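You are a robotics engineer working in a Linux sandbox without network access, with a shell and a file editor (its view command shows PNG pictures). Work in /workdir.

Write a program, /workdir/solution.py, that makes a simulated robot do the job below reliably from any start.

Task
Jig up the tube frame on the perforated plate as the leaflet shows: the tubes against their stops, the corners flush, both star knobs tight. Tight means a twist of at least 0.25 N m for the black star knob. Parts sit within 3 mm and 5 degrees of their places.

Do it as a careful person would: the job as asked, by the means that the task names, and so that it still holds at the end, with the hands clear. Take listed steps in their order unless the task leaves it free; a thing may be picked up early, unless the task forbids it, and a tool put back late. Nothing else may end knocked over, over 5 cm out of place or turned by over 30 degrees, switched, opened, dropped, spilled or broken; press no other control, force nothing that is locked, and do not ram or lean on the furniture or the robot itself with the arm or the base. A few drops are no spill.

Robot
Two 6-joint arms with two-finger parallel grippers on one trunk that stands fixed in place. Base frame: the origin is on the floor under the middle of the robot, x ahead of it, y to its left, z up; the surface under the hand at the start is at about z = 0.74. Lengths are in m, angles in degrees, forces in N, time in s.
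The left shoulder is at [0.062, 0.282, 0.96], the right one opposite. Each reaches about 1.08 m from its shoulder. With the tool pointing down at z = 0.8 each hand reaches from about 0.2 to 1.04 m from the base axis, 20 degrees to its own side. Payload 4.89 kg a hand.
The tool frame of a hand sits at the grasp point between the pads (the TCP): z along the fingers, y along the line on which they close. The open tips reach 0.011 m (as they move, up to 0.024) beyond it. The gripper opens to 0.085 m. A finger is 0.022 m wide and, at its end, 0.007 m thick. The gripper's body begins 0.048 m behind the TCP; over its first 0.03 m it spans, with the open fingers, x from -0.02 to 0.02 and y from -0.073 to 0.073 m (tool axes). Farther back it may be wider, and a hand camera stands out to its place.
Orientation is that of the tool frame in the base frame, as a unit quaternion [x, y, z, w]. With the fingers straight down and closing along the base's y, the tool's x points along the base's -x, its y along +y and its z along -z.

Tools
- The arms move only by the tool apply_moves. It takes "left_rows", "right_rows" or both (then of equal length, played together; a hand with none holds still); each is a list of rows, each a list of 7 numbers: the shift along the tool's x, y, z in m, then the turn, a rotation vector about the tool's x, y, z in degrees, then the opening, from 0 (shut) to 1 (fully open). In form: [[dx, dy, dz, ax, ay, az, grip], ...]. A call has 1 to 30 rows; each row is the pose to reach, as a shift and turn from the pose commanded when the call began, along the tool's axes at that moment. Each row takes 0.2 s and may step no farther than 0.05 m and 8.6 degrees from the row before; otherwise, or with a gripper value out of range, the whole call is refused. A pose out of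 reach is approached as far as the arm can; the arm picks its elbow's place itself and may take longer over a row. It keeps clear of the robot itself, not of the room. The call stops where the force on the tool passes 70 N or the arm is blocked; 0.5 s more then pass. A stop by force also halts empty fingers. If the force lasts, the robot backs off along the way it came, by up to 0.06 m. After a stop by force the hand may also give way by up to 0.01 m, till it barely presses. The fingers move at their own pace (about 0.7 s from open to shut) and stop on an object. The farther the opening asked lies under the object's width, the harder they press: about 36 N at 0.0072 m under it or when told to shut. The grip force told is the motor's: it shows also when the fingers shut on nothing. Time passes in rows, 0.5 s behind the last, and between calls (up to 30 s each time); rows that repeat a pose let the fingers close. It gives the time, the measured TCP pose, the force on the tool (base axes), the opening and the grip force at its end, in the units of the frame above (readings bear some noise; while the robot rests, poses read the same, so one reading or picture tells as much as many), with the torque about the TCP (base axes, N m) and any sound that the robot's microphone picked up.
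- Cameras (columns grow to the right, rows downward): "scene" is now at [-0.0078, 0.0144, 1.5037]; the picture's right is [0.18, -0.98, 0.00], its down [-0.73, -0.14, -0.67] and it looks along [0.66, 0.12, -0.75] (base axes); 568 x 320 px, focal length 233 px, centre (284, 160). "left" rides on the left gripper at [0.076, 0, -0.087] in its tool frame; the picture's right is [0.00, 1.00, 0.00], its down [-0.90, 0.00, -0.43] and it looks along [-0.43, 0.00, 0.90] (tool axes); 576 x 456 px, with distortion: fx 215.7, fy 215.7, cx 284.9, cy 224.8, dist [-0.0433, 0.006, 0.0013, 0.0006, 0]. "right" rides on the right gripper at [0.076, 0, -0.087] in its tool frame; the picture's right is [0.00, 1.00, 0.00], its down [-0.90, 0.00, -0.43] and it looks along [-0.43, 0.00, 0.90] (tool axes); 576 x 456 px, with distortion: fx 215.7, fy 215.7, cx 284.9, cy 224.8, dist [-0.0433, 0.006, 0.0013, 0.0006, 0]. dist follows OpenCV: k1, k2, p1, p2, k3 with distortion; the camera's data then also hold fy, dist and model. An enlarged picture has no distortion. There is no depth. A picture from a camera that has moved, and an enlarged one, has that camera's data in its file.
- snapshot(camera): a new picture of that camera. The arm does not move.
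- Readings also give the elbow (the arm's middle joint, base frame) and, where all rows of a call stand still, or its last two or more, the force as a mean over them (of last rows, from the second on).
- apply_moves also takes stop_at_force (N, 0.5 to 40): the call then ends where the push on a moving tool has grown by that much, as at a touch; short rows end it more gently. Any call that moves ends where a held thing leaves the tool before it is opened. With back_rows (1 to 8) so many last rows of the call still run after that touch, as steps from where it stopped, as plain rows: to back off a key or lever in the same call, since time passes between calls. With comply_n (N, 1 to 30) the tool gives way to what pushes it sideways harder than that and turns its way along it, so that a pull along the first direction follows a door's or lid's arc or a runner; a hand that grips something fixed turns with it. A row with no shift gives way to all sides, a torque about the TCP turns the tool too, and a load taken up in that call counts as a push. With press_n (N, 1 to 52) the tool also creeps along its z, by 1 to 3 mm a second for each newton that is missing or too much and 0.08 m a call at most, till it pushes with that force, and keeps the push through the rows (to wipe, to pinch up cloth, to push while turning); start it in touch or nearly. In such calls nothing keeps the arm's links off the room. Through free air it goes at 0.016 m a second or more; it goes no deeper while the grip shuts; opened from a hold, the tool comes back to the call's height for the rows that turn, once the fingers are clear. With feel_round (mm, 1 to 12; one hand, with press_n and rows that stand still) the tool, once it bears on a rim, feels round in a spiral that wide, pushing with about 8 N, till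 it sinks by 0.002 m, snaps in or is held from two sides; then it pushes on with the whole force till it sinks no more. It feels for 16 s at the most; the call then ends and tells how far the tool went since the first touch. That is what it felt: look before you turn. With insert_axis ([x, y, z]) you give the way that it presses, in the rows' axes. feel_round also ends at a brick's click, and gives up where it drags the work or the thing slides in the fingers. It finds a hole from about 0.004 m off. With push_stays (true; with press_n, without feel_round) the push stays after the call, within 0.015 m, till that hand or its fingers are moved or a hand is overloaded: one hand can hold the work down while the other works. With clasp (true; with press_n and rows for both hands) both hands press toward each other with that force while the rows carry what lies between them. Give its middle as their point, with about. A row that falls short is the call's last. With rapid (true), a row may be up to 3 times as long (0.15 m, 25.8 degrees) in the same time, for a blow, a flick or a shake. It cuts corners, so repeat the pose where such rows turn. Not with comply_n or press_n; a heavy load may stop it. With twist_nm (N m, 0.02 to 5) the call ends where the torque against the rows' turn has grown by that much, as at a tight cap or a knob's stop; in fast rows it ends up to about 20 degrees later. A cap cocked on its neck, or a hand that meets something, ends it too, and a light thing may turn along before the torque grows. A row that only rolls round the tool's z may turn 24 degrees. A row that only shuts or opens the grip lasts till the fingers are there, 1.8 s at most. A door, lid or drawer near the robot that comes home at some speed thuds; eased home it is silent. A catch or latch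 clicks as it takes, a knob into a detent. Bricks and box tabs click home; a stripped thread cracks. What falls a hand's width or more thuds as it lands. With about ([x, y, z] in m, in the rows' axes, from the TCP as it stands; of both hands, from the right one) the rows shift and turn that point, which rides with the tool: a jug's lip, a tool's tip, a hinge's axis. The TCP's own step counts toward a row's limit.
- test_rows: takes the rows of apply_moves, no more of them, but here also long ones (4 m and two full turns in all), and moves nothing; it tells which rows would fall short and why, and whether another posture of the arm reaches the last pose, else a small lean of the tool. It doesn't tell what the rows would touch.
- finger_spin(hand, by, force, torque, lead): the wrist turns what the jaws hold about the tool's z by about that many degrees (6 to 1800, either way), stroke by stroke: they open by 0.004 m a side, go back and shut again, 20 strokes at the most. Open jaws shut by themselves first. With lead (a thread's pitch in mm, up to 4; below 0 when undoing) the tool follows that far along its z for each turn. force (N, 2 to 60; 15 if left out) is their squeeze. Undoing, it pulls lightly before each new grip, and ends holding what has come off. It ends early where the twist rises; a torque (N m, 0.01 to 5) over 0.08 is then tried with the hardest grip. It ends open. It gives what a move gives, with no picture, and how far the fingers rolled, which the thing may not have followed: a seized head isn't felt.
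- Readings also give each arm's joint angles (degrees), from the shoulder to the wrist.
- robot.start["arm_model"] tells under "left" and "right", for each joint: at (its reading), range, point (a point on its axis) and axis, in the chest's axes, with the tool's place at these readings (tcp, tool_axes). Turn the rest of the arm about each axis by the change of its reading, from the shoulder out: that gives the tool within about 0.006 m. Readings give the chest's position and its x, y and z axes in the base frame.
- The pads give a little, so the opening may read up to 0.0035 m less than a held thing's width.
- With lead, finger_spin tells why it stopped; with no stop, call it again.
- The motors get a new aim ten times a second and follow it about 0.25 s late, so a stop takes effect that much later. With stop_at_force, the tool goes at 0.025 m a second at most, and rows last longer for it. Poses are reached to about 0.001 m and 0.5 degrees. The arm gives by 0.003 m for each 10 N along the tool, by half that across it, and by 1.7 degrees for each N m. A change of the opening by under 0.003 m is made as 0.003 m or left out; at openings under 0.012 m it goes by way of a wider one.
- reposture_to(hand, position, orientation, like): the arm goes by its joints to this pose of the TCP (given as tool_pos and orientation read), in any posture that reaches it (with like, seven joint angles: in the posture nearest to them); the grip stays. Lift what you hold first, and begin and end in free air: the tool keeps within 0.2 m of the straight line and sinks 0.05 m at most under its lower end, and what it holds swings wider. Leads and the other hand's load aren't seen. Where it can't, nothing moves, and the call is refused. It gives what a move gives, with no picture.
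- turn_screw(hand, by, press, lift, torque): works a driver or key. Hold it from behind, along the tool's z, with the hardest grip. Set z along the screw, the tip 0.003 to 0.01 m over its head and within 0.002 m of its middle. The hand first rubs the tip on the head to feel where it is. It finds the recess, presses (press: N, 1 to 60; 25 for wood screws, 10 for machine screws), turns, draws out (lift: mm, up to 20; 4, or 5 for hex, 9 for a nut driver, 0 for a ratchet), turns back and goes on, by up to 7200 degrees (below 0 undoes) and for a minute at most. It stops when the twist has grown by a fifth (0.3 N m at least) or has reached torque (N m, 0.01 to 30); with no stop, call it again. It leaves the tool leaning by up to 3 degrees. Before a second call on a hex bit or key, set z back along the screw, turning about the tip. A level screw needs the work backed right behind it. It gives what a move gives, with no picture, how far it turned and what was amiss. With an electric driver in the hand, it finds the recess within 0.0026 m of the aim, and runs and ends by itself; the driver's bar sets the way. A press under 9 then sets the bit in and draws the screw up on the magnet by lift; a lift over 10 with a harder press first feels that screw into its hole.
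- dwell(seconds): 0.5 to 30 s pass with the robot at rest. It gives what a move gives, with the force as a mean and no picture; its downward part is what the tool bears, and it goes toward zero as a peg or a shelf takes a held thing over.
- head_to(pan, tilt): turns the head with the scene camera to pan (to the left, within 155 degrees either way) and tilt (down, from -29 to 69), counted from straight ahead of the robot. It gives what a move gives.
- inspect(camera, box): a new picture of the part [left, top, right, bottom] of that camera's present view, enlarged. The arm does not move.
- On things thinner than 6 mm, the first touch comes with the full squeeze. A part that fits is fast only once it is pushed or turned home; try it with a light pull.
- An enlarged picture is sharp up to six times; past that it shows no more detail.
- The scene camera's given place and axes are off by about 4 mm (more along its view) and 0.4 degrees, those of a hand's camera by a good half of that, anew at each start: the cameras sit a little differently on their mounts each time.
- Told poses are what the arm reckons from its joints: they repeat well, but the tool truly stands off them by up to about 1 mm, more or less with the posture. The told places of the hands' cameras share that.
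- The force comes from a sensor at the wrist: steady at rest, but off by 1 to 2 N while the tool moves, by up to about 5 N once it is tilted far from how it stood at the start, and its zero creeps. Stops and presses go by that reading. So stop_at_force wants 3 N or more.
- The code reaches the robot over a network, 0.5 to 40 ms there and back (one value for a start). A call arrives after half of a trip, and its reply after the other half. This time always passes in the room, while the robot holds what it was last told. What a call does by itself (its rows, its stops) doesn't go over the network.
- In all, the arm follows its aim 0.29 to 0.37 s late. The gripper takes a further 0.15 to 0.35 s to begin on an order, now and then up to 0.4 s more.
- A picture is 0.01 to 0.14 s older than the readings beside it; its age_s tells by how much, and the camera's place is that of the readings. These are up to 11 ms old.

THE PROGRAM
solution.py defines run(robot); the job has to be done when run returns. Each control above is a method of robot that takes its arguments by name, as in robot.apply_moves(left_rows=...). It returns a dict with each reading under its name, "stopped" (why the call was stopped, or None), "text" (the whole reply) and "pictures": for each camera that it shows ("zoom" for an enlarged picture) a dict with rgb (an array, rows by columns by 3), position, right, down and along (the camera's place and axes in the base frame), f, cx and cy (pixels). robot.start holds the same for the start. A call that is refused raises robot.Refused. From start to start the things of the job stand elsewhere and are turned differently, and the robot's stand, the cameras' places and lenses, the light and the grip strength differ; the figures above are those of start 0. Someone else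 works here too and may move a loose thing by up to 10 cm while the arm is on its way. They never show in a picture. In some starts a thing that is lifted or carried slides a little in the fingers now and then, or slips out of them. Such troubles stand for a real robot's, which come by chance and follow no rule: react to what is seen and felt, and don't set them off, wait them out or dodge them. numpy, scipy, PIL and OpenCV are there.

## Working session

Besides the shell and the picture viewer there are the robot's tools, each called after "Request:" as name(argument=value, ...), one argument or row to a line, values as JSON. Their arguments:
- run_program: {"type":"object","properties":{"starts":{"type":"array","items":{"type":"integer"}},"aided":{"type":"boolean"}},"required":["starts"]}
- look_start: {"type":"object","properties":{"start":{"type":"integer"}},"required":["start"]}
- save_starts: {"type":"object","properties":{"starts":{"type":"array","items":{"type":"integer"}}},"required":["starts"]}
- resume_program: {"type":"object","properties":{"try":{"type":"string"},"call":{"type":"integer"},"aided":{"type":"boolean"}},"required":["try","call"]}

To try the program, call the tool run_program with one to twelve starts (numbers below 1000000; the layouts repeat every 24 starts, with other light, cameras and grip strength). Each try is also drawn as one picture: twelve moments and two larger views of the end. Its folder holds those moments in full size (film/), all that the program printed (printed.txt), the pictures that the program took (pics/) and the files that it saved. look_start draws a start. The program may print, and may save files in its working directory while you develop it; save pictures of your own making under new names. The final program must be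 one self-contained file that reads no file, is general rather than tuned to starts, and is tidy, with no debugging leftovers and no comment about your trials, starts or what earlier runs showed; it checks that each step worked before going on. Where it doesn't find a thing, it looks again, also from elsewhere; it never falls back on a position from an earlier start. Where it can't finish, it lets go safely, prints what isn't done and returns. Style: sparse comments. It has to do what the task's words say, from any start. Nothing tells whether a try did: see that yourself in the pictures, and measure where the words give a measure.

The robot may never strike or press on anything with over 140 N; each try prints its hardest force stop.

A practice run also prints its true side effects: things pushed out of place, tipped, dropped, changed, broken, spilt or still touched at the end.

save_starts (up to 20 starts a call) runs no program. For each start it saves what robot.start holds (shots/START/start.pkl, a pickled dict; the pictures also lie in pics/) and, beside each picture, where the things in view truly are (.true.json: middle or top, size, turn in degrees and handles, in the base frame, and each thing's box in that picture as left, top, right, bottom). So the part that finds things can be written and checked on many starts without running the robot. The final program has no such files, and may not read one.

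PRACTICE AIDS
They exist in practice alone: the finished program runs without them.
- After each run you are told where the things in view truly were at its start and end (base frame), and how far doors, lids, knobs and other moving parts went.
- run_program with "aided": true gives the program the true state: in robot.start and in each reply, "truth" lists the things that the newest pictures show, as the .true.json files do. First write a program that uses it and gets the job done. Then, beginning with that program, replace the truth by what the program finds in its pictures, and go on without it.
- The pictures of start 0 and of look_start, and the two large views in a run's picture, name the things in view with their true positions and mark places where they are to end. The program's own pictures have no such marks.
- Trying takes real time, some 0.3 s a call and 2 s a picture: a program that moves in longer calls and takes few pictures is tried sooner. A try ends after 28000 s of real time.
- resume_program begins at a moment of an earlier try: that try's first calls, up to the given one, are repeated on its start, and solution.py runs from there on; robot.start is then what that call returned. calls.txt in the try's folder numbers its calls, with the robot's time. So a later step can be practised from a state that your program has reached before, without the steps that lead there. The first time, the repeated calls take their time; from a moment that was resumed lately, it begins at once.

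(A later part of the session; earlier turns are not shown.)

```bash
cd /workdir; sh build.sh; cat src/p1_geometry.py src/p2_camera.py
```

```text
"""Jig up the tube frame on the perforated plate, in the leaflet's order.

Stops go in B1 F1 A3 G3 B5 F5 and pins in D2 D4; then come the long tubes, short tubes,
cross plate, clamp bars, thrust rings and star knobs. Lengths are in m, angles in degrees.
"""
import copy
from collections import Counter, namedtuple
from dataclasses import dataclass, replace
from functools import cache
from itertools import chain, islice, product, zip_longest

import cv2
import numpy as np
from scipy.optimize import least_squares
from scipy.spatial.transform import Rotation

MM = 0.001
TABLE = 0.740
PLATE_TOP = TABLE + 42 * MM
PLATE_UNDERSIDE = TABLE + 28 * MM
RACK_TOP = TABLE + 24 * MM
STUD_TOP = PLATE_TOP + 62 * MM
SHANK = 18 * MM
HOLE_PITCH = 50 * MM
THREAD_PITCH = 1.5 * MM
STUDS = ("B3", "F3")
HOLES = [c + r for c in "ABCDEFG" for r in "12345" if c + r not in STUDS]
UP = np.array([0.0, 0.0, 1.0])
DOWN = np.diag([-1.0, 1.0, -1.0])


# ---------------------------------------------------------------- geometry

def turn(vector):
    return Rotation.from_rotvec(np.asarray(vector, float), degrees=True).as_matrix()


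def turn_of(matrix):
    return Rotation.from_matrix(matrix).as_rotvec(degrees=True)


def rot_y(angle):
    c, s = np.cos(np.radians(angle)), np.sin(np.radians(angle))
    return np.array([[c, 0, s], [0, 1, 0], [-s, 0, c]])


def rot_z(angle):
    c, s = np.cos(np.radians(angle)), np.sin(np.radians(angle))
    return np.array([[c, -s, 0], [s, c, 0], [0, 0, 1]])


def unit(v):
    return v / (np.linalg.norm(v, axis=-1, keepdims=True) + 1e-12)


def wrap(angle, period=360):
    return (angle + period / 2) % period - period / 2


def heading(v):
    return float(np.degrees(np.arctan2(v[1], v[0])))


def from_vertical(v):
    return float(np.degrees(np.arccos(np.clip(v[2], -1, 1))))


def apart(a, b):
    return float(np.hypot(a[0] - b[0], a[1] - b[1]))


class Pose:
    def __init__(self, p, R=None):
        self.p = np.array(p, float)
        self.R = np.eye(3) if R is None else R

    def __matmul__(self, other):
        return Pose(self.p + self.R @ other.p, self.R @ other.R)

    def inverse(self):
        return Pose(-self.R.T @ self.p, self.R.T)

    def to_world(self, points):
        return np.asarray(points) @ self.R.T + self.p

    def to_local(self, points):
        return (np.asarray(points) - self.p) @ self.R

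    def shifted(self, shift):
        return Pose(self.p + shift, self.R)

    @property
    def yaw(self):
        return heading(self.R[:, 0])


def hole(name):
    """A hole's place in the plate's frame, whose origin is the middle of its top."""
    return np.array([int(name[1]) - 3, 3 - "ABCDEFG".index(name[0]), 0]) * HOLE_PITCH


# ---------------------------------------------------------------- shapes

def circle(radius, z, centre=(0, 0), lobes=0.0, count=None):
    """Points of a level circle (or six-lobed star) and their tangents."""
    count = count or int(np.clip(radius * 4000, 16, 72))
    a = np.linspace(0, 2 * np.pi, count, endpoint=False)[:, None] + [0, 1e-3]
    r = radius * (1 + lobes * np.cos(6 * a))
    points = np.stack([centre[0] + r * np.cos(a), centre[1] + r * np.sin(a), z + 0 * a], -1)
    return points[:, 0], unit(points[:, 1] - points[:, 0])


def segment(a, b, count):
    a, b = np.array(a, float), np.array(b, float)
    share = (np.arange(count)[:, None] + 0.5) / count
    return a + share * (b - a), np.tile(unit(b - a), (count, 1))


def joined(curves):
    return tuple(np.concatenate(c) for c in zip(*curves))


class Turned:
    """A part turned about its z axis; the profile holds (radius, z, lobes) in mm, from the foot up."""

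    def __init__(self, profile, solids, bore=()):
        self.profile = np.array([(r * MM, z * MM, lobes) for r, z, lobes in profile])
        self.bore = [(r * MM, z * MM) for r, z in bore]
        self.solids = [(r * MM, None, z0 * MM, z1 * MM) for r, z0, z1 in solids]
        self.height = self.profile[-1, 1]
        self.radius = max(s[0] for s in self.solids)

    def contains(self, points):
        r, z, lobes = self.profile.T
        z = z + np.arange(len(z)) * 1e-9
        outer = np.interp(points[..., 2], z, r, left=0, right=0)
        angle = np.arctan2(points[..., 1], points[..., 0])
        outer = outer * (1 + np.interp(points[..., 2], z, lobes) * np.cos(6 * angle))
        radial = np.hypot(points[..., 0], points[..., 1])
        inner = np.interp(points[..., 2], *np.array(self.bore).T[::-1]) + 0.05 * MM if self.bore else -1
        return (radial < outer - 0.05 * MM) & (radial > inner)

    def edges(self, eye, held):
        """The rims and outline that can be seen from the eye."""
        curves = [circle(r, z, lobes=lobes) for r, z, lobes in self.profile]
        curves += [circle(r, z) for r, z in self.bore]
        toward, distance = np.arctan2(eye[1], eye[0]), np.hypot(eye[0], eye[1])
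        for (r0, z0, lobes), (r1, z1, _) in zip(self.profile, self.profile[1:]):
            if r0 == r1 and not lobes and distance > 2 * r0:
                for a in toward + np.arccos(r0 / distance) * np.array([-1, 1]):
                    x, y = r0 * np.cos(a), r0 * np.sin(a)
                    curves.append(segment((x, y, z0), (x, y, z1), int((z1 - z0) / (1.5 * MM))))
        points, tangents = joined(curves)
        steps = np.geomspace(0.3 * MM, 60 * MM, 40)[:, None]
        seen = ~self.contains(points[:, None] + unit(eye - points)[:, None] * steps).any(1)
        return points[seen], tangents[seen]


class Block:
    """A bar or tube along its x axis, with holes through its top; sizes in mm."""

    def __init__(self, length, width, height, holes=(), rounding=0.0):
        self.length, self.width, self.height = length * MM, width * MM, height * MM
        self.holes = [(x * MM, r * MM) for x, r in holes]
        self.rounding = rounding * MM
        self.solids = [(self.length / 2, self.width / 2, 0, self.height)]
        self.radius = np.hypot(self.length, self.width) / 2

    def contains(self, points):
        x, y, z = np.moveaxis(points, -1, 0)
        inside = (abs(x) < self.length / 2) & (abs(y) < self.width / 2) & (z >= 0) & (z <= self.height)
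        for at, radius in self.holes:
            inside &= np.hypot(x - at, y) > radius
        return inside

    def edges(self, eye, held):
        """The top's edges and, where no neighbour can hide it, the end that faces the eye."""
        a, b, h, r = self.length / 2, self.width / 2 - self.rounding, self.height, self.rounding
        curves = [segment((s * a, -b, h), (s * a, b, h), 20) for s in (-1, 1)]
        for s in (-1, 1):
            if held and s * eye[0] > a + 0.1 * eye[2]:
                curves += [segment((s * a, -b, z), (s * a, b, z), 20) for z in ((0, h - r) if r else (0,))]
                curves += [segment((s * a, y, r), (s * a, y, h - r), int(h / 0.002)) for y in {-b - r, -b, b, b + r}]
            ray = unit(np.array([b - s * eye[1], eye[2] - h + r]))
            y, z = r * (ray[::-1] if ray[0] > -0.1 else np.full(2, 0.7))
            curves.append(segment((-a, s * (b + y), h - r + z), (a, s * (b + y), h - r + z), 40))
        return joined(curves + [circle(radius, h, (x, 0), count=32) for x, radius in self.holes])


class Plate:
    rims = joined([circle(8 * MM, 0, hole(name), count=20) for name in HOLES])

    def edges(self, eye, held):
        return self.rims


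SHAPES = {
    "stop": Turned([(6.9, 0, 0), (7.7, 0.8, 0), (7.7, 18, 0), (12.5, 18, 0), (12.5, 39, 0), (11.5, 40, 0)],
                   [(7.7, 0, 18), (12.5, 18, 40)]),
    "pin": Turned([(6.9, 0, 0), (7.7, 0.8, 0), (7.7, 18, 0), (11, 18, 0), (11, 25.3, 0), (10.3, 26, 0),
                   (6, 26, 0), (6, 41, 0), (3.5, 48, 0)], [(7.7, 0, 18), (11, 18, 26), (6, 26, 48)]),
    "ring": Turned([(13, 0, 0), (13.8, 0.8, 0), (13.8, 8.2, 0), (13, 9, 0)], [(13.8, 0, 9)],
                   bore=[(6.3, 0), (5.3, 1), (5.3, 8), (6.3, 9)]),
    "knob": Turned([(10, 0, 0), (10, 12, 0), (20.7, 12, 0.06), (20.7, 23, 0.06), (18.3, 26, 0.06)],
                   [(10, 0, 12), (22, 12, 26)]),
    "long tube": Block(274, 25, 25, rounding=2),
    "short tube": Block(123, 25, 25, rounding=2),
    "cross plate": Block(123, 40, 10, holes=[(-50, 6.4), (50, 6.4)]),
    "bar": Block(160, 40, 12, holes=[(0, 5.5)]),
    "plate": Plate(),
    "rack": Block(195, 95, 24),
    "leaflet": Block(24, 420, 1),
}
COUNTS = {"stop": 6, "pin": 2, "long tube": 2, "short tube": 2, "cross plate": 1, "bar": 2, "ring": 2, "knob": 2}
COLOURS = dict.fromkeys(SHAPES, "metal") | {"pin": "brass", "knob": "black", "bar": "orange", "rack": "blue"}
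TILTS = dict.fromkeys(SHAPES, (0,)) | {"stop": (0, 90, 180), "pin": (0, 90), "knob": (0, 50, 90, 180)}


@dataclass(eq=False)
class Part:
    kind: str
    pose: Pose
    merit: float = 0.0

    @classmethod
    def resting(cls, kind, place, floor, yaw=0.0, tilt=0):
        shape, R = SHAPES[kind], rot_z(yaw) @ rot_y(tilt)
        lowest = min(z * R[2, 2] + radius * R[2, 0] for radius, _, *ends in shape.solids for z in ends)
        return cls(kind, Pose([*(place[:2] - R[:2, 2] * shape.height / 2), floor - lowest], R))

    @property
    def shape(self):
        return SHAPES[self.kind]

    @property
    def colour(self):
        return COLOURS[self.kind]

    @property
    def middle(self):
        return self.pose.to_world(UP * self.shape.height / 2)

    @property
    def tilt(self):
        """The nearest of the tilts at which the part can rest."""
        angle = from_vertical(self.pose.R[:, 2])
        return min(TILTS[self.kind], key=lambda tilt: abs(tilt - angle))

    @property
    def round(self):
        """Whether it looks the same from all sides."""
        return isinstance(self.shape, Turned) and abs(self.pose.R[2, 2]) > 0.995

    @property
    def axis(self):
        return self.pose.R[:, 0 if isinstance(self.shape, Block) else 2]

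    @property
    def bearing(self):
        return heading(self.axis)

    @property
    def level(self):
        """The pose rolled about the part's axis till its y axis is level."""
        pitch = from_vertical(self.axis) - 90 * isinstance(self.shape, Block)
        return self.turned(rot_z(self.bearing) @ rot_y(pitch)).pose

    def turned(self, R):
        return replace(self, pose=Pose(self.middle - R[:, 2] * self.shape.height / 2, R))

    def shifted(self, shift):
        return replace(self, pose=self.pose.shifted(shift))

    def settled(self, floor):
        rest = Part.resting(self.kind, self.middle, floor, self.bearing, self.tilt)
        return rest if isinstance(self.shape, Block) else rest.turned(rest.pose.R @ self.level.R.T @ self.pose.R)

    def surfaces(self, spacing):
        return [self.pose.to_world(surface(*solid, spacing)) for solid in self.shape.solids]

    def skin(self, spacing=4 * MM):
        return np.concatenate(self.surfaces(spacing))

    def heights(self):
        z = self.skin(1)[:, 2]
        return z.min(), z.max()

    def solids(self):
        solids = []
        for points in self.surfaces(1):
            foot = Pose([*points.mean(0)[:2], points[:, 2].min()], rot_z(self.bearing))
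            a, b, _ = abs(foot.to_local(points)).max(0)
            solids.append(Solid(foot, a, None if self.round else b, points[:, 2].max()))
        return solids


# An upright box with half sizes a and b, or a cylinder of radius a, from its foot to its top.
Solid = namedtuple("Solid", "foot a b top")


def box_grid(low, high, spacing):
    """Points on the surface of a box."""
    counts = [int(np.ceil(abs(b - a) / spacing)) + 1 for a, b in zip(low, high)]
    index = np.indices(counts).reshape(3, -1).T
    last = np.maximum(np.array(counts) - 1, 1)
    return low + (high - low) * (index / last)[((index == 0) | (index == last)).any(1)]


def surface(a, b, z0, z1, spacing):
    if b is None:
        return np.concatenate([circle(a, z, count=24)[0] for z in np.linspace(z0, z1, 4)])
    return box_grid(np.array([-a, -b, z0]), np.array([a, b, z1]), spacing)


def outside(solid, points):
    """Level distance of the points from a solid's footprint, negative within it."""
    place, a, b, _ = solid
    x, y, _ = np.moveaxis(place.to_local(points), -1, 0)
    if b is None:
        return np.hypot(x, y) - a
    x, y = abs(x) - a, abs(y) - b
    return np.hypot(np.maximum(x, 0), np.maximum(y, 0)) + np.minimum(np.maximum(x, y), 0)


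def clearance(points, solids, under=False):
    """The least gap to the solids, a gap above one counting fourfold. With under, the room below them is free."""
    least = 0.05
    low, high = points.min(0), points.max(0)
    for solid in solids:
        place, a, b, top = solid
        reach = a + (b or 0) + max(least, 0)
        if (place.p[:2] > low[:2] - reach).all() and (place.p[:2] < high[:2] + reach).all():
            near = points[(points[:, 2] < top + max(least, 0) / 4) & (points[:, 2] > under * place.p[2])]
            if len(near):
                least = min(least, float(np.maximum(outside(solid, near), 4 * (near[:, 2] - top)).min()))
    return least


# ---------------------------------------------------------------- the hand's outline

FULL_OPENING = 0.085


def tip_reach(opening):
    """How far the finger tips stand beyond the TCP."""
    link = 57.5 * MM
    return 24 * MM - link + np.sqrt(link ** 2 - (opening / 2 - 5.7 * MM) ** 2)


def hand_boxes(opening):
    """Fingers, links and palm as (low corner, high corner) in the tool frame."""
    tip, pad = tip_reach(opening), opening / 2
    boxes = []
    for half_x, inner, outer, start, end in ((11, 0, 7.5, 0, 38), (8, 7, 14, 6, 40), (14, 0, 22, 39, 48),
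                                             (19, 0, 32, 45, 60), (20, -4, 42, 60, 80)):
        low = np.array([-half_x * MM, pad + inner * MM, tip - end * MM])
        high = np.array([half_x * MM, min(pad + outer * MM, 0.076), tip - start * MM])
        boxes += [(low, high), (low * [1, -1, 1], high * [1, -1, 1])]
    boxes.append((np.array([-0.021, -0.074, -0.085]), np.array([0.021, 0.074, -0.047])))
    return boxes


@cache
def hand_points(opening):
    """Points on the hand, its camera and the wrist, in the tool frame."""
    boxes = hand_boxes(opening)
    points = [box_grid(*box, (3.8 if k < 4 else 7) * MM) for k, box in enumerate(boxes)]
    points.append(box_grid(np.array([0.02, -0.024, -0.125]), np.array([0.108, 0.024, -0.076]), 9 * MM))
    points += [circle(0.04 if z > -0.17 else 0.065, z, count=24)[0] for z in np.arange(-0.085, -0.3, -0.02)]
    return np.concatenate(points)


# ---------------------------------------------------------------- pictures

def sample(image, uv):
    flat = (uv.reshape(-1, 2) - 0.5).astype(np.float32)
    count = len(flat)
    flat = np.pad(flat, ((0, -count % 512), (0, 0))).reshape(-1, 512, 2)
    values = cv2.remap(image, flat, None, cv2.INTER_LINEAR)
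    return values.reshape(-1, *image.shape[2:])[:count].reshape(*uv.shape[:-1], *image.shape[2:])


def ramp(x, start, end):
    return np.clip((x - start) / (end - start), 0, 1)


class View:
    """A picture and its camera. The mount corrects the camera's told place; wood is the table's usual tone."""

    def __init__(self, picture, mount=None, tool=None, opening=None, wood=(-0.25, -0.11, 4.9)):
        self.rgb = np.asarray(picture["rgb"], np.float32)
        u, _, v = np.linalg.svd(np.array([picture[k] for k in ("right", "down", "along")], float).T)
        self.told = Pose(picture["position"], u @ v)
        self.camera = self.told @ mount if mount else self.told
        self.f, self.centre = picture["f"], np.array([picture["cx"], picture["cy"]])
        self.distortion = picture.get("dist")
        self.tool, self.opening = tool, opening
        self.tensors, self.colours = {}, {}
        red, green, blue = np.moveaxis(np.log(cv2.GaussianBlur(self.rgb, (0, 0), 1) + 6), -1, 0)
        tones = np.dstack([blue - green, green - red, (red + green + blue) / 3])
        wooden = (abs(tones[..., 0] + 0.28) < 0.17) & (abs(tones[..., 1] + 0.11) < 0.13)
        self.wood = np.median(tones[wooden], 0) if wooden.mean() > 0.2 else np.float32(wood)
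        self.tones = tones - self.wood
        self.free = np.zeros(self.rgb.shape[:2], np.float32)
        self.free[2:-2, 2:-2] = 1
        self.frame = self.free.copy()
        if tool:
            self.free = self.without([tool.to_world(box_grid(*box, 0.02)) for box in hand_boxes(opening)]).free

    def without(self, bodies):
        """The same view with the outlines of these convex bodies (sets of points) left out."""
        view = copy.copy(self)
        view.free = self.free.copy()
        for points in bodies:
            points = points[self.camera.to_local(points)[:, 2] > 0.01]
            if len(points):
                pixels = np.clip(self.project(points), -2e4, 2e4).astype(np.int32)
                cv2.fillConvexPoly(view.free, cv2.convexHull(pixels), 0)
        return view

    def colour(self, name):
        """How well each pixel fits a material, judged against the table's wood."""
        if not self.colours:
            a, b, light = np.moveaxis(self.tones, -1, 0)
            cool = 2 * a + 1.4 * b
            grey = ramp(cool, 0.2, 0.55) * ramp(cool, 1.9, 1.5) * ramp(b - 0.73 * a, 0.14, 0.08)
            self.colours |= {
                "metal": grey * ramp(light, -1, 0.1),
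                "black": ramp(light, -0.4, -0.7) * ramp(cool, 0.1, 0.4) * ramp(cool, 1.7, 1.3),
                "orange": ramp(b, -0.22, -0.35),
                "brass": ramp(a, -0.15, -0.4) * ramp(b, -0.35, -0.22),
                "blue": ramp(cool, 1.4, 1.8),
                "wood": ramp(abs(cool), 0.45, 0.3),
            }
        return self.colours[name]

    def project(self, points, camera=None):
        q = (camera or self.camera).to_local(points)
        xy = q[..., :2] / np.maximum(q[..., 2:], 1e-3)
        if self.distortion is not None:
            k1, k2, p1, p2 = self.distortion[:4]
            x, y = xy[..., 0], xy[..., 1]
            r = np.minimum(x * x + y * y, 4)
            gain = 1 + k1 * r + k2 * r * r
            xy = np.stack([x * gain + 2 * p1 * x * y + p2 * (r + 2 * x * x),
                           y * gain + 2 * p2 * x * y + p1 * (r + 2 * y * y)], -1)
        return xy * self.f + self.centre

    def pixel_size(self, point):
        return float(np.linalg.norm(point - self.camera.p)) / self.f

    def shows(self, points):
        return sample(self.free, self.project(points)) > 0.99

    def gradients(self, blur):
        """Colour structure tensor, in units of the picture's noise."""
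        if blur not in self.tensors:
            rgb = cv2.GaussianBlur(self.rgb, (0, 0), blur)
            hues = np.diff(np.log(rgb + 25), axis=2)
            image = np.dstack([np.sqrt(rgb.mean(2) + 6), 3 * hues])
            gx, gy = cv2.Sobel(image, -1, 1, 0) * blur / 8, cv2.Sobel(image, -1, 0, 1) * blur / 8
            tensor = np.dstack([(gx * gx).sum(2), (gx * gy).sum(2), (gy * gy).sum(2)])
            noise = np.percentile((tensor[..., 0] + tensor[..., 2])[::3, ::3], 35)
            self.tensors[blur] = tensor / np.float32(6 * noise + 0.002)
        return self.tensors[blur]

    def edge_strength(self, uv, normals, blur):
        """Squared colour gradient across a curve, less what runs along it."""
        xx, xy, yy = np.moveaxis(sample(self.gradients(blur), uv), -1, 0)
        nx, ny = normals[..., 0], normals[..., 1]
        across = xx * nx * nx + 2 * xy * nx * ny + yy * ny * ny
        return np.maximum(across - 4 * (xx + yy - across), 0)

    def outline(self, shape, pose, held=False):
        """The shape's edge points in view (in its own frame), their pixels, normals and tangents."""
        points, tangents = shape.edges(pose.to_local(self.camera.p), held)
        world = pose.to_world(points)
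        uv = self.project(world)
        along = unit(self.project(pose.to_world(points + tangents * 1e-4)) - uv)
        seen = sample(self.free, uv) > 0.99
        if held:
            between = abs(self.tool.to_local(world)[:, 1]) < self.opening / 2 + 1.5 * MM
            seen |= between & (sample(self.frame, uv) > 0.99) & (self.tool.to_local(world)[:, 0] > -0.1)
        return points[seen], uv[seen], (along[:, ::-1] * [1, -1])[seen], tangents[seen]

    def edge_offsets(self, uv, normals, reach, blur):
        """The offset in pixels from each point to the edge near it, and whether there is one."""
        steps = np.arange(-reach - 1, reach + 1.01, 0.5)
        g = np.sqrt(self.edge_strength(uv[:, None] + normals[:, None] * steps[:, None], normals[:, None], blur))
        peaks = (g[:, 1:-1] >= g[:, :-2]) & (g[:, 1:-1] > g[:, 2:])
        merit = peaks * np.sqrt(g[:, 1:-1]) * np.exp(-0.7 * (steps[1:-1] / reach) ** 2)
        k = merit.argmax(1) + 1
        a, b, c = (g[np.arange(len(g)), np.clip(k + j, 0, len(steps) - 1)] for j in (-2, 0, 2))
        offset = steps[k] + np.clip(0.5 * (a - c) / np.minimum(a - 2 * b + c, -1e-6), -0.5, 0.5)
        return offset, (merit.max(1) > 0) & (b > 1)


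def moved(pose, motions, amounts, pivot):
    """The pose after a sum of motions, each a shift and a turn about the pivot."""
    motion = np.asarray(amounts) @ motions
    R = turn(motion[3:])
    return Pose(pivot + R @ (pose.p - pivot) + motion[:3], R @ pose.R)


def shift_along(axis):
    return np.r_[np.asarray(axis) * MM, 0, 0, 0]


def turn_about(axis):
    return np.r_[0, 0, 0, axis]


SLIDE = np.array([shift_along([1, 0, 0]), shift_along([0, 1, 0])])
SLIDE_AND_TURN = np.vstack([SLIDE, turn_about(UP)])
FREE = np.array([motion(axis) for motion in (shift_along, turn_about) for axis in np.eye(3)])


def search(views, shape, poses, axes, spans, held=False, steps=16):
    """The poses, each shifted along the axes to where its edges match best; the best match first."""
    size = np.mean([view.pixel_size(poses[0].p) for view in views])
    blur = min((1, 2, 3, 5, 8), key=lambda b: abs(b - spans[-1] / size / steps))
    grids = [np.linspace(-s, s, 2 * int(np.ceil(s / size / blur)) + 1) for s in spans]
    shifts = np.stack(np.meshgrid(*grids), -1).reshape(-1, len(spans))
    matches = []
    for pose in poses:
        scores = np.zeros(len(shifts))
        for view in views:
            points, uv, normals, _ = view.outline(shape, pose, held)
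            if len(points) >= 20:
                thin = slice(None, None, len(points) * len(views) // 160 + 1)
                world, uv, normals = pose.to_world(points[thin]), uv[thin], normals[thin]
                rates = np.array([(view.project(world + axis * MM) - uv) / MM for axis in axes])
                g = np.sqrt(view.edge_strength(uv + np.tensordot(shifts, rates, 1), normals, blur))
                scores += (g / (g + 2)).mean(1)
        matches.append((scores.max(), pose.shifted(shifts[scores.argmax()] @ np.array(axes)) if scores.any() else pose))
    return [pose for _, pose in sorted(matches, key=lambda match: -match[0])]


def edge_misfit(view, shape, pose, nudged, reach, held):
    """For each edge point: offset, whether found, whether lengthwise, tolerance, and rates for the nudged poses."""
    points, uv, normals, tangents = view.outline(shape, pose, held)
    if len(points) < 20:
        return np.zeros((0, 4 + len(nudged)))
    offset, found = view.edge_offsets(uv, normals, reach, 1)
    tolerance = np.full(len(uv), np.clip(0.6 * MM / view.pixel_size(pose.p), 1.2, 2))
    rates = [((view.project(other.to_world(points)) - uv) * normals).sum(1) for other in nudged]
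    return np.column_stack([offset, found, abs(tangents[:, 0]) > 0.7, tolerance, *rates])


def refine(views, shape, pose, motions, doubt=None, pivot=None, held=False, reaches=(4, 2.5, 1.5)):
    """Fit the shape's edges to the pictures. Gives the pose and the share of edge points that agree."""
    pivot = pose.p if pivot is None else pivot
    weights = 1 / np.array(doubt if doubt is not None else [5.0] * len(motions))
    x, agree = np.zeros(len(motions)), 0.0
    for reach in reaches:
        now, *nudged = (moved(pose, motions, x + 0.1 * e, pivot) for e in np.eye(len(x) + 1)[:, 1:])
        table = np.concatenate([edge_misfit(view, shape, now, nudged, reach, held) for view in views])
        (offset, found, lengthwise, tolerance), rates = table[:, :4].T, table[:, 4:] / 0.1
        if found.sum() < 12:
            return pose, 0.0
        step = np.zeros(len(x))
        for _ in range(6):
            w = found / (1 + ((offset - rates @ step) / (0.2 + 0.25 * reach)) ** 2) ** 2
            step = np.linalg.solve((rates.T * w) @ rates + np.diag(weights ** 2),
                                   (rates.T * w) @ offset - weights ** 2 * x)
        x += step
        good = found * (abs(offset - rates @ step) < tolerance)
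        agree = min(float(good[side].mean()) for side in (lengthwise == 1, lengthwise == 0) if side.sum() >= 10)
    return moved(pose, motions, x, pivot), agree


def level_grid(low, high, z, size):
    """Points of a level plane; rows run along x and columns along y."""
    x, y = np.meshgrid(np.arange(low[0], high[0], size), np.arange(low[1], high[1], size), indexing="ij")
    return np.dstack([x, y, np.full_like(x, z)])


def find_plate(views):
    """Rough pose of the plate, from its grid of dark holes."""
    size, spots = 2.5 * MM, 0
    grid = level_grid((0.2, -0.7), (1.3, 0.7), PLATE_TOP, size)
    for view in views:
        blue, seen = sample(np.log(view.rgb[..., 2] + 10), view.project(grid)), view.shows(grid)
        closed = cv2.morphologyEx(blue, cv2.MORPH_CLOSE, np.ones((11, 11)))
        dark = np.minimum(closed - blue, 0.5) * seen
        spots = spots + cv2.GaussianBlur(dark, (0, 0), 1.5) - cv2.GaussianBlur(dark, (0, 0), 5)
    best = (0.0, None)
    for yaw in np.arange(-40, 40.1, 1.0):
        kernel = np.zeros((161, 161), np.float32)
        for name in HOLES:
            kernel[tuple(np.round(80 + (rot_z(yaw) @ hole(name))[:2] / size).astype(int))] = 1 / len(HOLES)
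        score = cv2.filter2D(spots, -1, kernel, borderType=cv2.BORDER_CONSTANT)
        if score.max() > best[0]:
            best = (float(score.max()), Pose(grid.reshape(-1, 3)[score.argmax()], rot_z(yaw)))
    return best[1] if best[0] > 0.06 else None


def calibrate(views, plate):
    """The camera's mount error and the plate's pose, from views of the plate with the wrist turned."""
    shape = SHAPES["plate"]
    found = []
    for view in views:
        poses = [plate @ Pose([0, 0, 0], rot_z(a)) for a in (-1, 0, 1)]
        pose = search([view], shape, poses, np.eye(3)[:2], (12 * MM, 12 * MM))[0]
        pose, agree = refine([view], shape, pose, FREE, reaches=(5, 4, 2.5, 1.5))
        points, uv, normals, _ = view.outline(shape, pose)
        offset, good = view.edge_offsets(uv, normals, 1.5, 1)
        if agree > 0.4:
            found.append((view, points[good], (uv + normals * offset[:, None])[good], normals[good]))
    if len(found) < 3:
        return None

    def unpack(x):
        return Pose(x[3:6] * MM, turn(x[6:])), moved(plate, SLIDE_AND_TURN, x[:3], plate.p)

    def misfit(x):
        mount, pose = unpack(x)
        parts = [((v.project(pose.to_world(p), v.told @ mount) - uv) * n).sum(1) for v, p, uv, n in found]
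        return np.concatenate(parts + [x[3:6] / 3, x[6:] / 0.4])

    fit = least_squares(misfit, np.zeros(9), loss="soft_l1", f_scale=0.5)
    return unpack(fit.x) if np.median(abs(fit.fun)) < 0.8 else None
```

```bash
cd /workdir; cat src/p3_finding.py src/p4_arm.py
```

```text
# ---------------------------------------------------------------- finding things

CELL = 2 * MM
ROOM = 35 * MM
BY_SIZE = ("long tube", "cross plate", "bar", "short tube", "knob", "ring", "pin", "stop")


@cache
def outline_mask(kind, tilt):
    """A resting part's outline from above, on a grid, and the height at which it lies."""
    part = Part.resting(kind, (0, 0), 0, tilt=tilt)
    half = CELL * np.ceil(max(part.shape.radius, part.shape.height / 2) / CELL + 6)
    heights = np.arange(0.5 * MM, 0.05, MM)
    grids = [level_grid((-half, -half), (half + MM, half + MM), z, CELL) for z in heights]
    layers = np.array([part.shape.contains(part.pose.to_local(grid)) for grid in grids])
    areas = layers.sum((1, 2))
    height = heights[areas >= (0.99 if tilt == 90 else 0.8) * areas.max()].max()
    return layers.any(0).astype(np.float32), height


def filled(view, part):
    """How well nearly all of the part's face has its colour."""
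    mask, height = outline_mask(part.kind, part.tilt)
    cells = np.argwhere(cv2.erode(mask, np.ones((3, 3))) > 0) - (len(mask) - 1) / 2
    level = Part.resting(part.kind, (0, 0), 0, tilt=part.tilt).pose
    face = (part.pose @ level.inverse()).to_world(np.c_[cells * CELL, np.full(len(cells), height)])
    seen = view.shows(face)
    if seen.mean() < 0.3:
        return 0.0
    values = sample(view.colour(part.colour), view.project(face[seen]))
    return float(np.percentile(values, 12 if part.colour == "metal" else 30))


def angle_step(shape):
    return float(np.clip(0.2 / shape.radius, 1.5, 10))


def confirmed(view, part, span):
    """The part fitted to the edges within span of its place, or None if it isn't there."""
    shape, pivot = part.shape, part.middle
    motions, yaws, spins = SLIDE, [0], [0]
    if not part.round:
        motions, yaws = SLIDE_AND_TURN, np.array([-1, 0, 1]) * min(span / shape.radius * 20, 6)
    if part.kind == "knob":
        motions, spins = np.vstack([motions, turn_about(part.axis)]), range(0, 60, 10)
    poses = [part.turned(rot_z(yaw) @ part.pose.R @ rot_z(spin)).pose for yaw, spin in product(yaws, spins)]
    found, expected = (refine([view], shape, pose, motions, pivot=pivot, reaches=(3, 2, 1.5))
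                       for pose in (search([view], shape, poses, np.eye(3)[:2], (span, span))[0], part.pose))
    pose, agree = expected if expected[1] > found[1] + 0.1 else found
    part = replace(part, pose=pose, merit=agree)
    if isinstance(shape, Block):
        return part if agree > 0.35 and filled(view, part) > 0.25 else None
    close = view.pixel_size(pivot) < 0.7 * MM
    return part if close and agree > 0.45 or agree > 0.2 and filled(view, part) > 0.25 else None


def contrast(views, part):
    """How much more of the part's colour lies within its outline than in a band round it; metal also shines."""
    within, round_it = [[(0, 0)]], [[(0, 0)]]
    for view in views:
        body, size = np.zeros(view.free.shape, np.uint8), 2 * int(5 * MM / view.pixel_size(part.middle)) + 1
        for points in part.surfaces(1):
            cv2.fillConvexPoly(body, cv2.convexHull(view.project(points).astype(np.int32)), 1)
        band = cv2.dilate(body, np.ones((size, size), np.uint8)) - body
        for pixels, mask in ((within, body * view.free > 0), (round_it, band * view.free > 0)):
            pixels.append(np.c_[view.colour(part.colour)[mask], view.tones[mask, 2]])
    colour, light = np.concatenate(within).mean(0) - np.concatenate(round_it).mean(0)
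    return float(max(colour, min(2 * colour, light, 0.7)) if part.colour == "metal" else colour)


def fitted(views, part, motions):
    doubt = [5 if motion[:3].any() else 10 for motion in motions]
    pose, agree = refine(views, part.shape, part.pose, motions, doubt, part.middle, reaches=(7, 5, 4, 3, 2, 1.5))
    return Part(part.kind, pose, agree + contrast(views, Part(part.kind, pose)))


def located(views, guess):
    """The best fit of a part that lies near the guess in any attitude, from views of several sides."""
    shape, step = guess.shape, angle_step(guess.shape)
    if isinstance(shape, Block):
        turns = [guess.pose.R @ rot_z(yaw * step) @ rot_y(pitch) @ turn([roll, 0, 0])
                 for yaw in range(-2, 3) for pitch in np.arange(-24, 25, 2 * step) for roll in (0, -20, 20)]
        spans = (shape.length / 6, 12 * MM, 15 * MM)
    else:
        turns = [rot_z(yaw) @ rot_y(tilt) @ rot_z(spin) for tilt in range(0, 91 if guess.kind == "ring" else 181, 18)
                 for yaw in np.linspace(0, 360, int(20 * np.sin(np.radians(tilt))) + 1, endpoint=False)
                 for spin in ((0, 20, 40) if guess.kind == "knob" else (0,))]
        spans = (12 * MM, 12 * MM, 15 * MM)
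    poses = search(views, shape, [guess.turned(R).pose for R in turns], rot_z(guess.pose.yaw).T, spans, steps=6)
    rough = [part for part in (Part(guess.kind, pose) for pose in poses[:130]) if not sunk(part)]
    starts = [guess] + rough[:4] + sorted(rough[4:], key=lambda part: -contrast(views, part))[:5]
    return max((fitted(views, part, FREE) for part in starts), key=lambda part: part.merit - sunk(part))


def overlap(a, b):
    return min(outside(solid, a.skin(0.01)).min() for solid in b.solids()) < -5 * MM


def sunk(part):
    return part.heights()[0] < TABLE - 6 * MM


def perched(part):
    """Whether the part stands out higher than it would on the table or in the rack."""
    return part.heights()[1] > Part.resting(part.kind, (0, 0), TABLE, tilt=part.tilt).heights()[1] + 8 * MM


def best_first(parts):
    return sorted(parts, key=lambda part: -part.merit)


def best_view(views, part):
    skin = part.skin(0.01)
    return max(views, key=lambda view: view.shows(skin).mean() ** 4 / np.linalg.norm(view.camera.p - part.middle) ** 2)


class Survey:
    """Views of a level patch, searched as one picture from above."""

    def __init__(self, views, low, high):
        self.views, self.low, self.high = views, low, high

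    def picture(self, colour, z):
        grid = level_grid(self.low, self.high, z, CELL)
        total, weights = np.zeros((2, *grid.shape[:2]), np.float32)
        for view in self.views:
            uv = view.project(grid)
            weight = (sample(view.free, uv) > 0.99) / np.linalg.norm(grid - view.camera.p, axis=2) ** 8
            total += weight * sample(view.colour(colour), uv)
            weights += weight
        return total / np.maximum(weights, 1e-9)

    def candidates(self, kind, floor, tilt=0, most=1):
        """Places where the part's outline is filled with its colour and its surroundings are not."""
        mask, height = outline_mask(kind, tilt)
        picture = self.picture(COLOURS[kind], floor + height) ** (1 if floor < PLATE_TOP else 2)
        shape, yaws = SHAPES[kind], [0.0]
        if tilt % 180 or isinstance(shape, Block):
            yaws = np.arange(0, 360 if tilt else 180, angle_step(shape)) - 90
        best, best_yaw = np.zeros((2, *picture.shape), np.float32)
        for yaw in yaws:
            turned = cv2.warpAffine(mask, cv2.getRotationMatrix2D(((len(mask) - 1) / 2,) * 2, yaw, 1), mask.shape)
            border = cv2.dilate(turned, cv2.getStructuringElement(cv2.MORPH_ELLIPSE, (7, 7))) - turned
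            kernel = turned / turned.sum() - border / border.sum()
            score = cv2.filter2D(picture, -1, kernel, borderType=cv2.BORDER_REPLICATE)
            best_yaw[score > best] = yaw
            best = np.maximum(best, score)
        grid, found = level_grid(self.low, self.high, floor, CELL), []
        while len(found) < most and best.max() > 0.12:
            at = np.unravel_index(best.argmax(), best.shape)
            part = replace(Part.resting(kind, grid[at], floor, float(best_yaw[at]), tilt), merit=float(best[at]))
            found.append(part)
            for solid in part.solids():
                best[outside(solid, grid) < 6 * MM] = 0
        return found

    def parts(self, rack):
        """The parts that rest on the table or stand in the rack."""
        found = []
        for kind in BY_SIZE:
            fits = []
            for tilt in TILTS[kind]:
                for guess in self.candidates(kind, TABLE, tilt, COUNTS[kind] + 8):
                    if rack and outside(rack.solids()[0], guess.middle) < -5 * MM:
                        guess = guess.shifted(UP * (RACK_TOP - TABLE - SHANK * (kind in ("stop", "pin") and tilt == 0)))
                    if not any(overlap(guess, other) for other in found):
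                        if part := confirmed(best_view(self.views, guess), guess, 6 * MM):
                            likelihood = 1 if tilt in (0, 90) else 0.7
                            fits.append(replace(part, merit=(part.merit + 0.3) * guess.merit ** 2 * likelihood))
            for part in best_first(fits):
                if sum(p.kind == kind for p in found) < COUNTS[kind] and not any(overlap(part, p) for p in found):
                    found.append(part)
        return found


def unobstructed(view, solids, z, margin=0.0):
    """The view without as much of the solids as stands higher than z."""
    bodies = [foot.to_world(surface(a + margin, b and b + margin, max(z - foot.p[2], 0), top - foot.p[2], 0.03))
              for foot, a, b, top in solids if top > z + 0.1 * MM]
    return view.without(bodies)


def solids_of(parts):
    return [solid for part in parts for solid in part.solids()]


class Bench:
    """What stands on the table."""

    def __init__(self, plate):
        self.plate = plate
        self.leaflet = self.rack = None
        self.loose, self.placed, self.misses = [], [], []
        self.bare = self.corners = None

    def on_plate(self, y, a, b, bottom, top):
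        return Solid(self.plate @ Pose([0, y * MM, bottom - PLATE_TOP]), a * MM, b and b * MM, top)

    @property
    def known(self):
        return self.loose + self.placed

    @property
    def slab(self):
        return self.on_plate(0, 125, 175, PLATE_UNDERSIDE, PLATE_TOP)

    def fixtures(self):
        """The plate with its feet, studs and nuts."""
        solids = [self.slab]
        for side in (-1, 1):
            solids += [self.on_plate(side * 125, 147, 16, TABLE, TABLE + 8 * MM),
                       self.on_plate(side * 100, 5, None, PLATE_TOP, STUD_TOP),
                       self.on_plate(side * 100, 9.5, None, PLATE_TOP, PLATE_TOP + 10 * MM)]
        return solids

    def tent(self):
        """The leaflet, which stands like a roof behind its front edge."""
        if self.leaflet is None:
            return []
        foot, shares = self.leaflet.pose @ Pose([0.083, 0, 0]), np.arange(0, 1, 1 / 15)
        return [Solid(foot, 0.098 - 0.095 * share, 0.213, TABLE + 0.019 + 0.285 * share) for share in shares]

    def solids(self, but=None):
        parts = [part for part in [self.rack] + self.known if part and part is not but]
        return self.fixtures() + self.tent() + solids_of(parts)

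    def inland(self, points):
        """How far the points are from the table's nearest edge."""
        xy = np.asarray(points)[..., :2]
        return np.minimum(xy - self.corners[0], self.corners[1] - xy).min(-1)

    def supports(self, part):
        """The heights of the table and of all that lies under the part."""
        skin = part.skin(0.01)
        return [TABLE] + [solid.top for solid in self.solids(but=part) if outside(solid, skin).min() < 3 * MM]

    def clear_view(self, view, part):
        return unobstructed(view, self.solids(but=part), part.heights()[1] - 5 * MM)

    def survey(self, views, floor=TABLE):
        views = [unobstructed(unobstructed(view, self.tent(), TABLE), self.fixtures(), floor) for view in views]
        return Survey(views, *(self.plate.p[:2] + [[-0.25, -0.68], [0.45, 0.68]]))

    def missing(self, kind):
        return COUNTS[kind] - sum(part.kind == kind for part in self.known)

    def take_stock(self, views):
        """Find the leaflet, the rack, the loose parts and the bare spots of the table."""
        behind = Survey(self.survey(views).views, *(self.plate.p[:2] + [[0.12, -0.45], [0.4, 0.45]]))
        for leaflet in behind.candidates("leaflet", TABLE):
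            self.leaflet = leaflet
        table = self.survey(views)
        for rack in table.candidates("rack", TABLE):
            self.rack = confirmed(best_view(table.views, rack), rack, 25 * MM) or rack
        self.loose = table.parts(self.rack)
        room = cv2.distanceTransform(np.pad(table.picture("wood", TABLE) > 0.5, 1).astype(np.uint8), cv2.DIST_L2, 3)
        grid, roomy = level_grid(table.low, table.high, TABLE, CELL), room[1:-1, 1:-1] * CELL > ROOM
        self.bare = grid[::10, ::10][roomy[::10, ::10]]
        self.corners = grid[roomy, :2].min(0) - ROOM, grid[roomy, :2].max(0) + ROOM

    def still_there(self, views, part):
        seen = confirmed(best_view([self.clear_view(view, part) for view in views], part), part, 4 * MM)
        return seen is not None and apart(seen.middle, part.middle) < 4 * MM

    def suspects(self, views, kind):
        """Patches of a kind's colour that no known part accounts for, as guesses at several heights."""
        alike = solids_of(part for part in self.known if part.colour == COLOURS[kind])
        views, guesses = [unobstructed(view, alike, TABLE, 2 * MM) for view in views], []
        for floor in np.arange(TABLE, STUD_TOP, 22 * MM):
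            survey, kept = self.survey(views, floor), []
            for guess in best_first(g for tilt in TILTS[kind] for g in survey.candidates(kind, floor, tilt, 8)):
                if (self.inland(guess.middle) > 0 and floor < max(self.supports(guess)) + 12 * MM
                        and all(apart(guess.middle, other.middle) > 12 * MM for other in kept)):
                    kept.append(guess)
            guesses += kept
        return best_first(guesses)

    def under_edge(self, views, kind, side):
        """The likeliest places for a small part under the plate's edge on one side."""
        guesses = []
        for tilt, x, y in product(TILTS[kind], range(-125, 126, 10), (154, 166)):
            for yaw in range(0, 360, 90) if tilt % 180 else (0,):
                guess = Part.resting(kind, self.plate.to_world([x * MM, side * y * MM, 0]), TABLE, yaw, tilt)
                if guess.heights()[1] < PLATE_UNDERSIDE:
                    guesses.append(guess)
        views = [self.clear_view(view, guesses[0]) for view in views if guesses]
        return best_first(replace(guess, merit=contrast(views, guess)) for guess in guesses)[:3]

    def stray(self, views, guesses):
        """The part that the views show near the guesses, or None. It rests flat unless it clearly fits better askew."""
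        for count in (len(guesses), 2):
            guesses = best_first(located([self.clear_view(view, g) for view in views], g) for g in guesses[:count])
        for part in guesses:
            if part.merit > 0.7 and not any(p.shape.contains(p.pose.to_local(part.middle)) for p in self.known):
                floors = self.supports(part)
                if part.kind in ("stop", "pin") and part.tilt == 0:
                    floors += [floor - SHANK for floor in floors if floor in (PLATE_TOP, RACK_TOP)]
                floor = min(floors, key=lambda z: abs(z - part.heights()[0]))
                flat = fitted([self.clear_view(view, part) for view in views], part.settled(floor), SLIDE_AND_TURN)
                gap = abs(flat.skin(1) - part.skin(1))[:, 2].max()
                return flat if gap < 3 * MM or gap < 8 * MM and flat.merit > part.merit - 0.12 else part
        return None

    def tucked(self, part):
        """Whether the plate's edge keeps the part from being lifted."""
        skin = part.skin(0.01)
        return part.middle[2] < PLATE_UNDERSIDE and outside(self.slab, skin).min() < 0.5 * MM

    def covered(self, part):
        return any(other.heights()[0] > part.heights()[1] - MM and overlap(other, part) for other in self.placed)


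# ---------------------------------------------------------------- arms
# An aim is [x, y, z, yaw, lean]: the fingers always close along a level line, and lean
# tips them about that line, away from the hand's camera.

WRIST = np.array([0, 0, -0.24])


def aim_at(point, yaw=0.0, lean=0.0):
    return np.array([*point, yaw, lean], float)


def tool_pose(aim):
    return Pose(aim[:3], rot_z(aim[3]) @ rot_y(-aim[4]) @ DOWN)


def aim_of(tool, near_yaw):
    yaw = near_yaw + wrap(heading(tool.R[:, 1]) - 90 - near_yaw)
    ahead = rot_z(-yaw) @ tool.R[:, 2]
    return aim_at(tool.p, yaw, np.degrees(np.arctan2(ahead[0], -ahead[2])))


def shifted(aim, shift):
    return aim + np.r_[shift, 0, 0]


def raised(aim, by):
    return shifted(aim, UP * by)


def backed(aim):
    return shifted(aim, -0.06 * tool_pose(aim).R[:, 2])


def at_height(aim, z):
    return raised(aim, z - aim[2])


class Arm:
    def __init__(self, robot, side):
        self.robot, self.side = robot, side
        self.sign = 1 if side == "left" else -1
        start = robot.start
        model = start["arm_model"][side]
        used = [i for i, (low, high) in enumerate(model["range"]) if high > low]
        chest = Pose(start["chest position"], np.array(start["chest axes"]).T)
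        self.used = used
        self.home = np.array(model["at"])[used]
        self.limits = np.array(model["range"])[used]
        self.points = chest.to_world(np.array(model["point"])[used])
        self.axes = unit(np.array(model["axis"])[used] @ chest.R.T)
        self.home_tool = chest @ Pose(model["tcp"], np.array(model["tool_axes"]).T)
        self.read(start)
        self.grip = min(self.opening / FULL_OPENING, 1.0)
        self.mount = None
        self.lens = View(start["pictures"][side])
        self.camera_on_tool = self.tool.inverse() @ self.lens.told

    def read(self, reply):
        orientation = Rotation.from_quat(reply[self.side + "_orientation"])
        self.tool = Pose(reply[self.side + "_tool_pos"], orientation.as_matrix())
        self.torque = np.array(reply[self.side + "_wrist_torque"])
        self.opening = reply[self.side + "_gripper_width"]
        self.joints = np.array(reply[self.side + "_joint angles"])[self.used]
        self.aim = aim_of(self.tool, self.sign * (self.joints[5] - self.joints[0]))
        return reply

    def easy_yaw(self, point):
        """The yaw at which the last joint is in the middle of its range."""
        return heading(point - self.points[0]) + self.sign * 10

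    def near(self, aim):
        """A quick test: the wrist is near enough to the shoulder, and clear of the trunk and the other arm."""
        wrist = tool_pose(aim).to_world(WRIST)
        return wrist[0] > 0.36 and self.sign * wrist[1] > -0.26 and apart(wrist, self.points[0]) < 0.94

    def solve(self, aim):
        """Joint angles for the aim in the arm's working posture, or None beyond its reach."""
        goal = tool_pose(aim)
        swing = -self.sign * self.easy_yaw(goal.to_world(WRIST))
        joints = np.array([swing, 25, 85, 110, 90, swing + self.sign * aim[3]], float)
        for _ in range(25):
            links, columns = Pose([0, 0, 0]), []
            for point, axis, R in zip(self.points, self.axes, turn(self.axes * (joints - self.home)[:, None])):
                columns.append((links.to_world(point), links.R @ axis))
                links = links @ Pose(point - R @ point, R)
            tool = links @ self.home_tool
            error = np.r_[goal.p - tool.p, 0.3 * np.radians(turn_of(goal.R @ tool.R.T))]
            if np.linalg.norm(error) < 0.5 * MM:
                within = (joints > self.limits[:, 0] + 8).all() and (joints < self.limits[:, 1] - 8).all()
                return joints if within and joints[2] > 18 else None
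            points, axes = (np.array(c) for c in zip(*columns))
            J = np.hstack([np.cross(axes, tool.p - points), 0.3 * axes]).T
            step = np.degrees(np.linalg.solve(J.T @ J + 1e-5 * np.eye(6), J.T @ error))
            joints += step * min(1, 25 / abs(step).max())
        return None

    def reaches(self, *aims):
        return all(self.near(aim) and self.solve(aim) is not None for aim in aims)

    def play(self, rows, **options):
        rows = [[float(v) for v in row] + [float(self.grip)] for row in rows]
        return self.read(self.robot.apply_moves(**{self.side + "_rows": rows}, **options))

    def row_to(self, aim):
        step = self.tool.inverse() @ tool_pose(aim)
        return np.r_[step.p, turn_of(step.R)]

    def move(self, *aims, step=0.045, settle=1, **options):
        """Go through the aims on straight lines. Gives the reason if the move was stopped."""
        path, here = [], self.aim
        for aim in aims:
            change = aim - here
            count = max(np.linalg.norm(change[:3]) / step, np.hypot(*change[3:]) / 8)
            if count > 0.02 or aim is aims[-1]:
                shares = np.linspace(0, 1, int(np.ceil(count + 1e-6)) + 1)[1:]
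                if count > 0.4 and not options:
                    shares = np.insert(shares, -1, 1 - 0.2 / len(shares))
                path += [here + share * change for share in shares]
            here = aim
        path += [here] * settle
        while path:
            part, path = path[:30], path[30:]
            while abs(part[-1][3] - self.aim[3]) > 170 or abs(np.array(part)[:, 3] - self.aim[3]).max() > 170:
                path.insert(0, part.pop())
            stopped = self.play([self.row_to(aim) for aim in part], **options)["stopped"]
            short = np.linalg.norm(self.tool.p - part[-1][:3])
            if not stopped and 6 * MM < short < 15 * MM:
                stopped = self.play([self.row_to(part[-1])] * 2, **options)["stopped"]
            if stopped or np.linalg.norm(self.tool.p - part[-1][:3]) > 6 * MM:
                return stopped or "the hand fell short"
        return None

    def roll(self, angle, sink=0.0, step=22, **options):
        count = int(np.ceil(abs(angle) / step))
        return self.play([[0, 0, sink * k / count, 0, 0, angle * k / count] for k in range(1, count + 1)], **options)

    def set_opening(self, opening):
        self.grip = min(opening / FULL_OPENING, 1.0)

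    def fingers_to(self, opening):
        self.set_opening(opening)
        self.play([np.zeros(6)])

    def look(self, points=None, box=None):
        """An enlarged picture of the box, or of what lies round the points."""
        if box is None:
            uv = self.lens.project(np.asarray(points), self.tool @ self.camera_on_tool)
            size = np.array(self.lens.rgb.shape[1::-1])
            low, high = np.clip(uv.min(0), 0, size), np.clip(uv.max(0), 0, size)
            half = np.clip(((high - low) / size).max(), 1 / 6, 1) * size / 2
            middle = np.clip((low + high) / 2, half, size - half)
            box = [*(middle - half), *(middle + half)]
        reply = self.robot.inspect(camera=self.side, box=[int(round(v)) for v in box])
        return View(reply["pictures"]["zoom"], self.mount, self.tool, self.opening, self.lens.wood)
```

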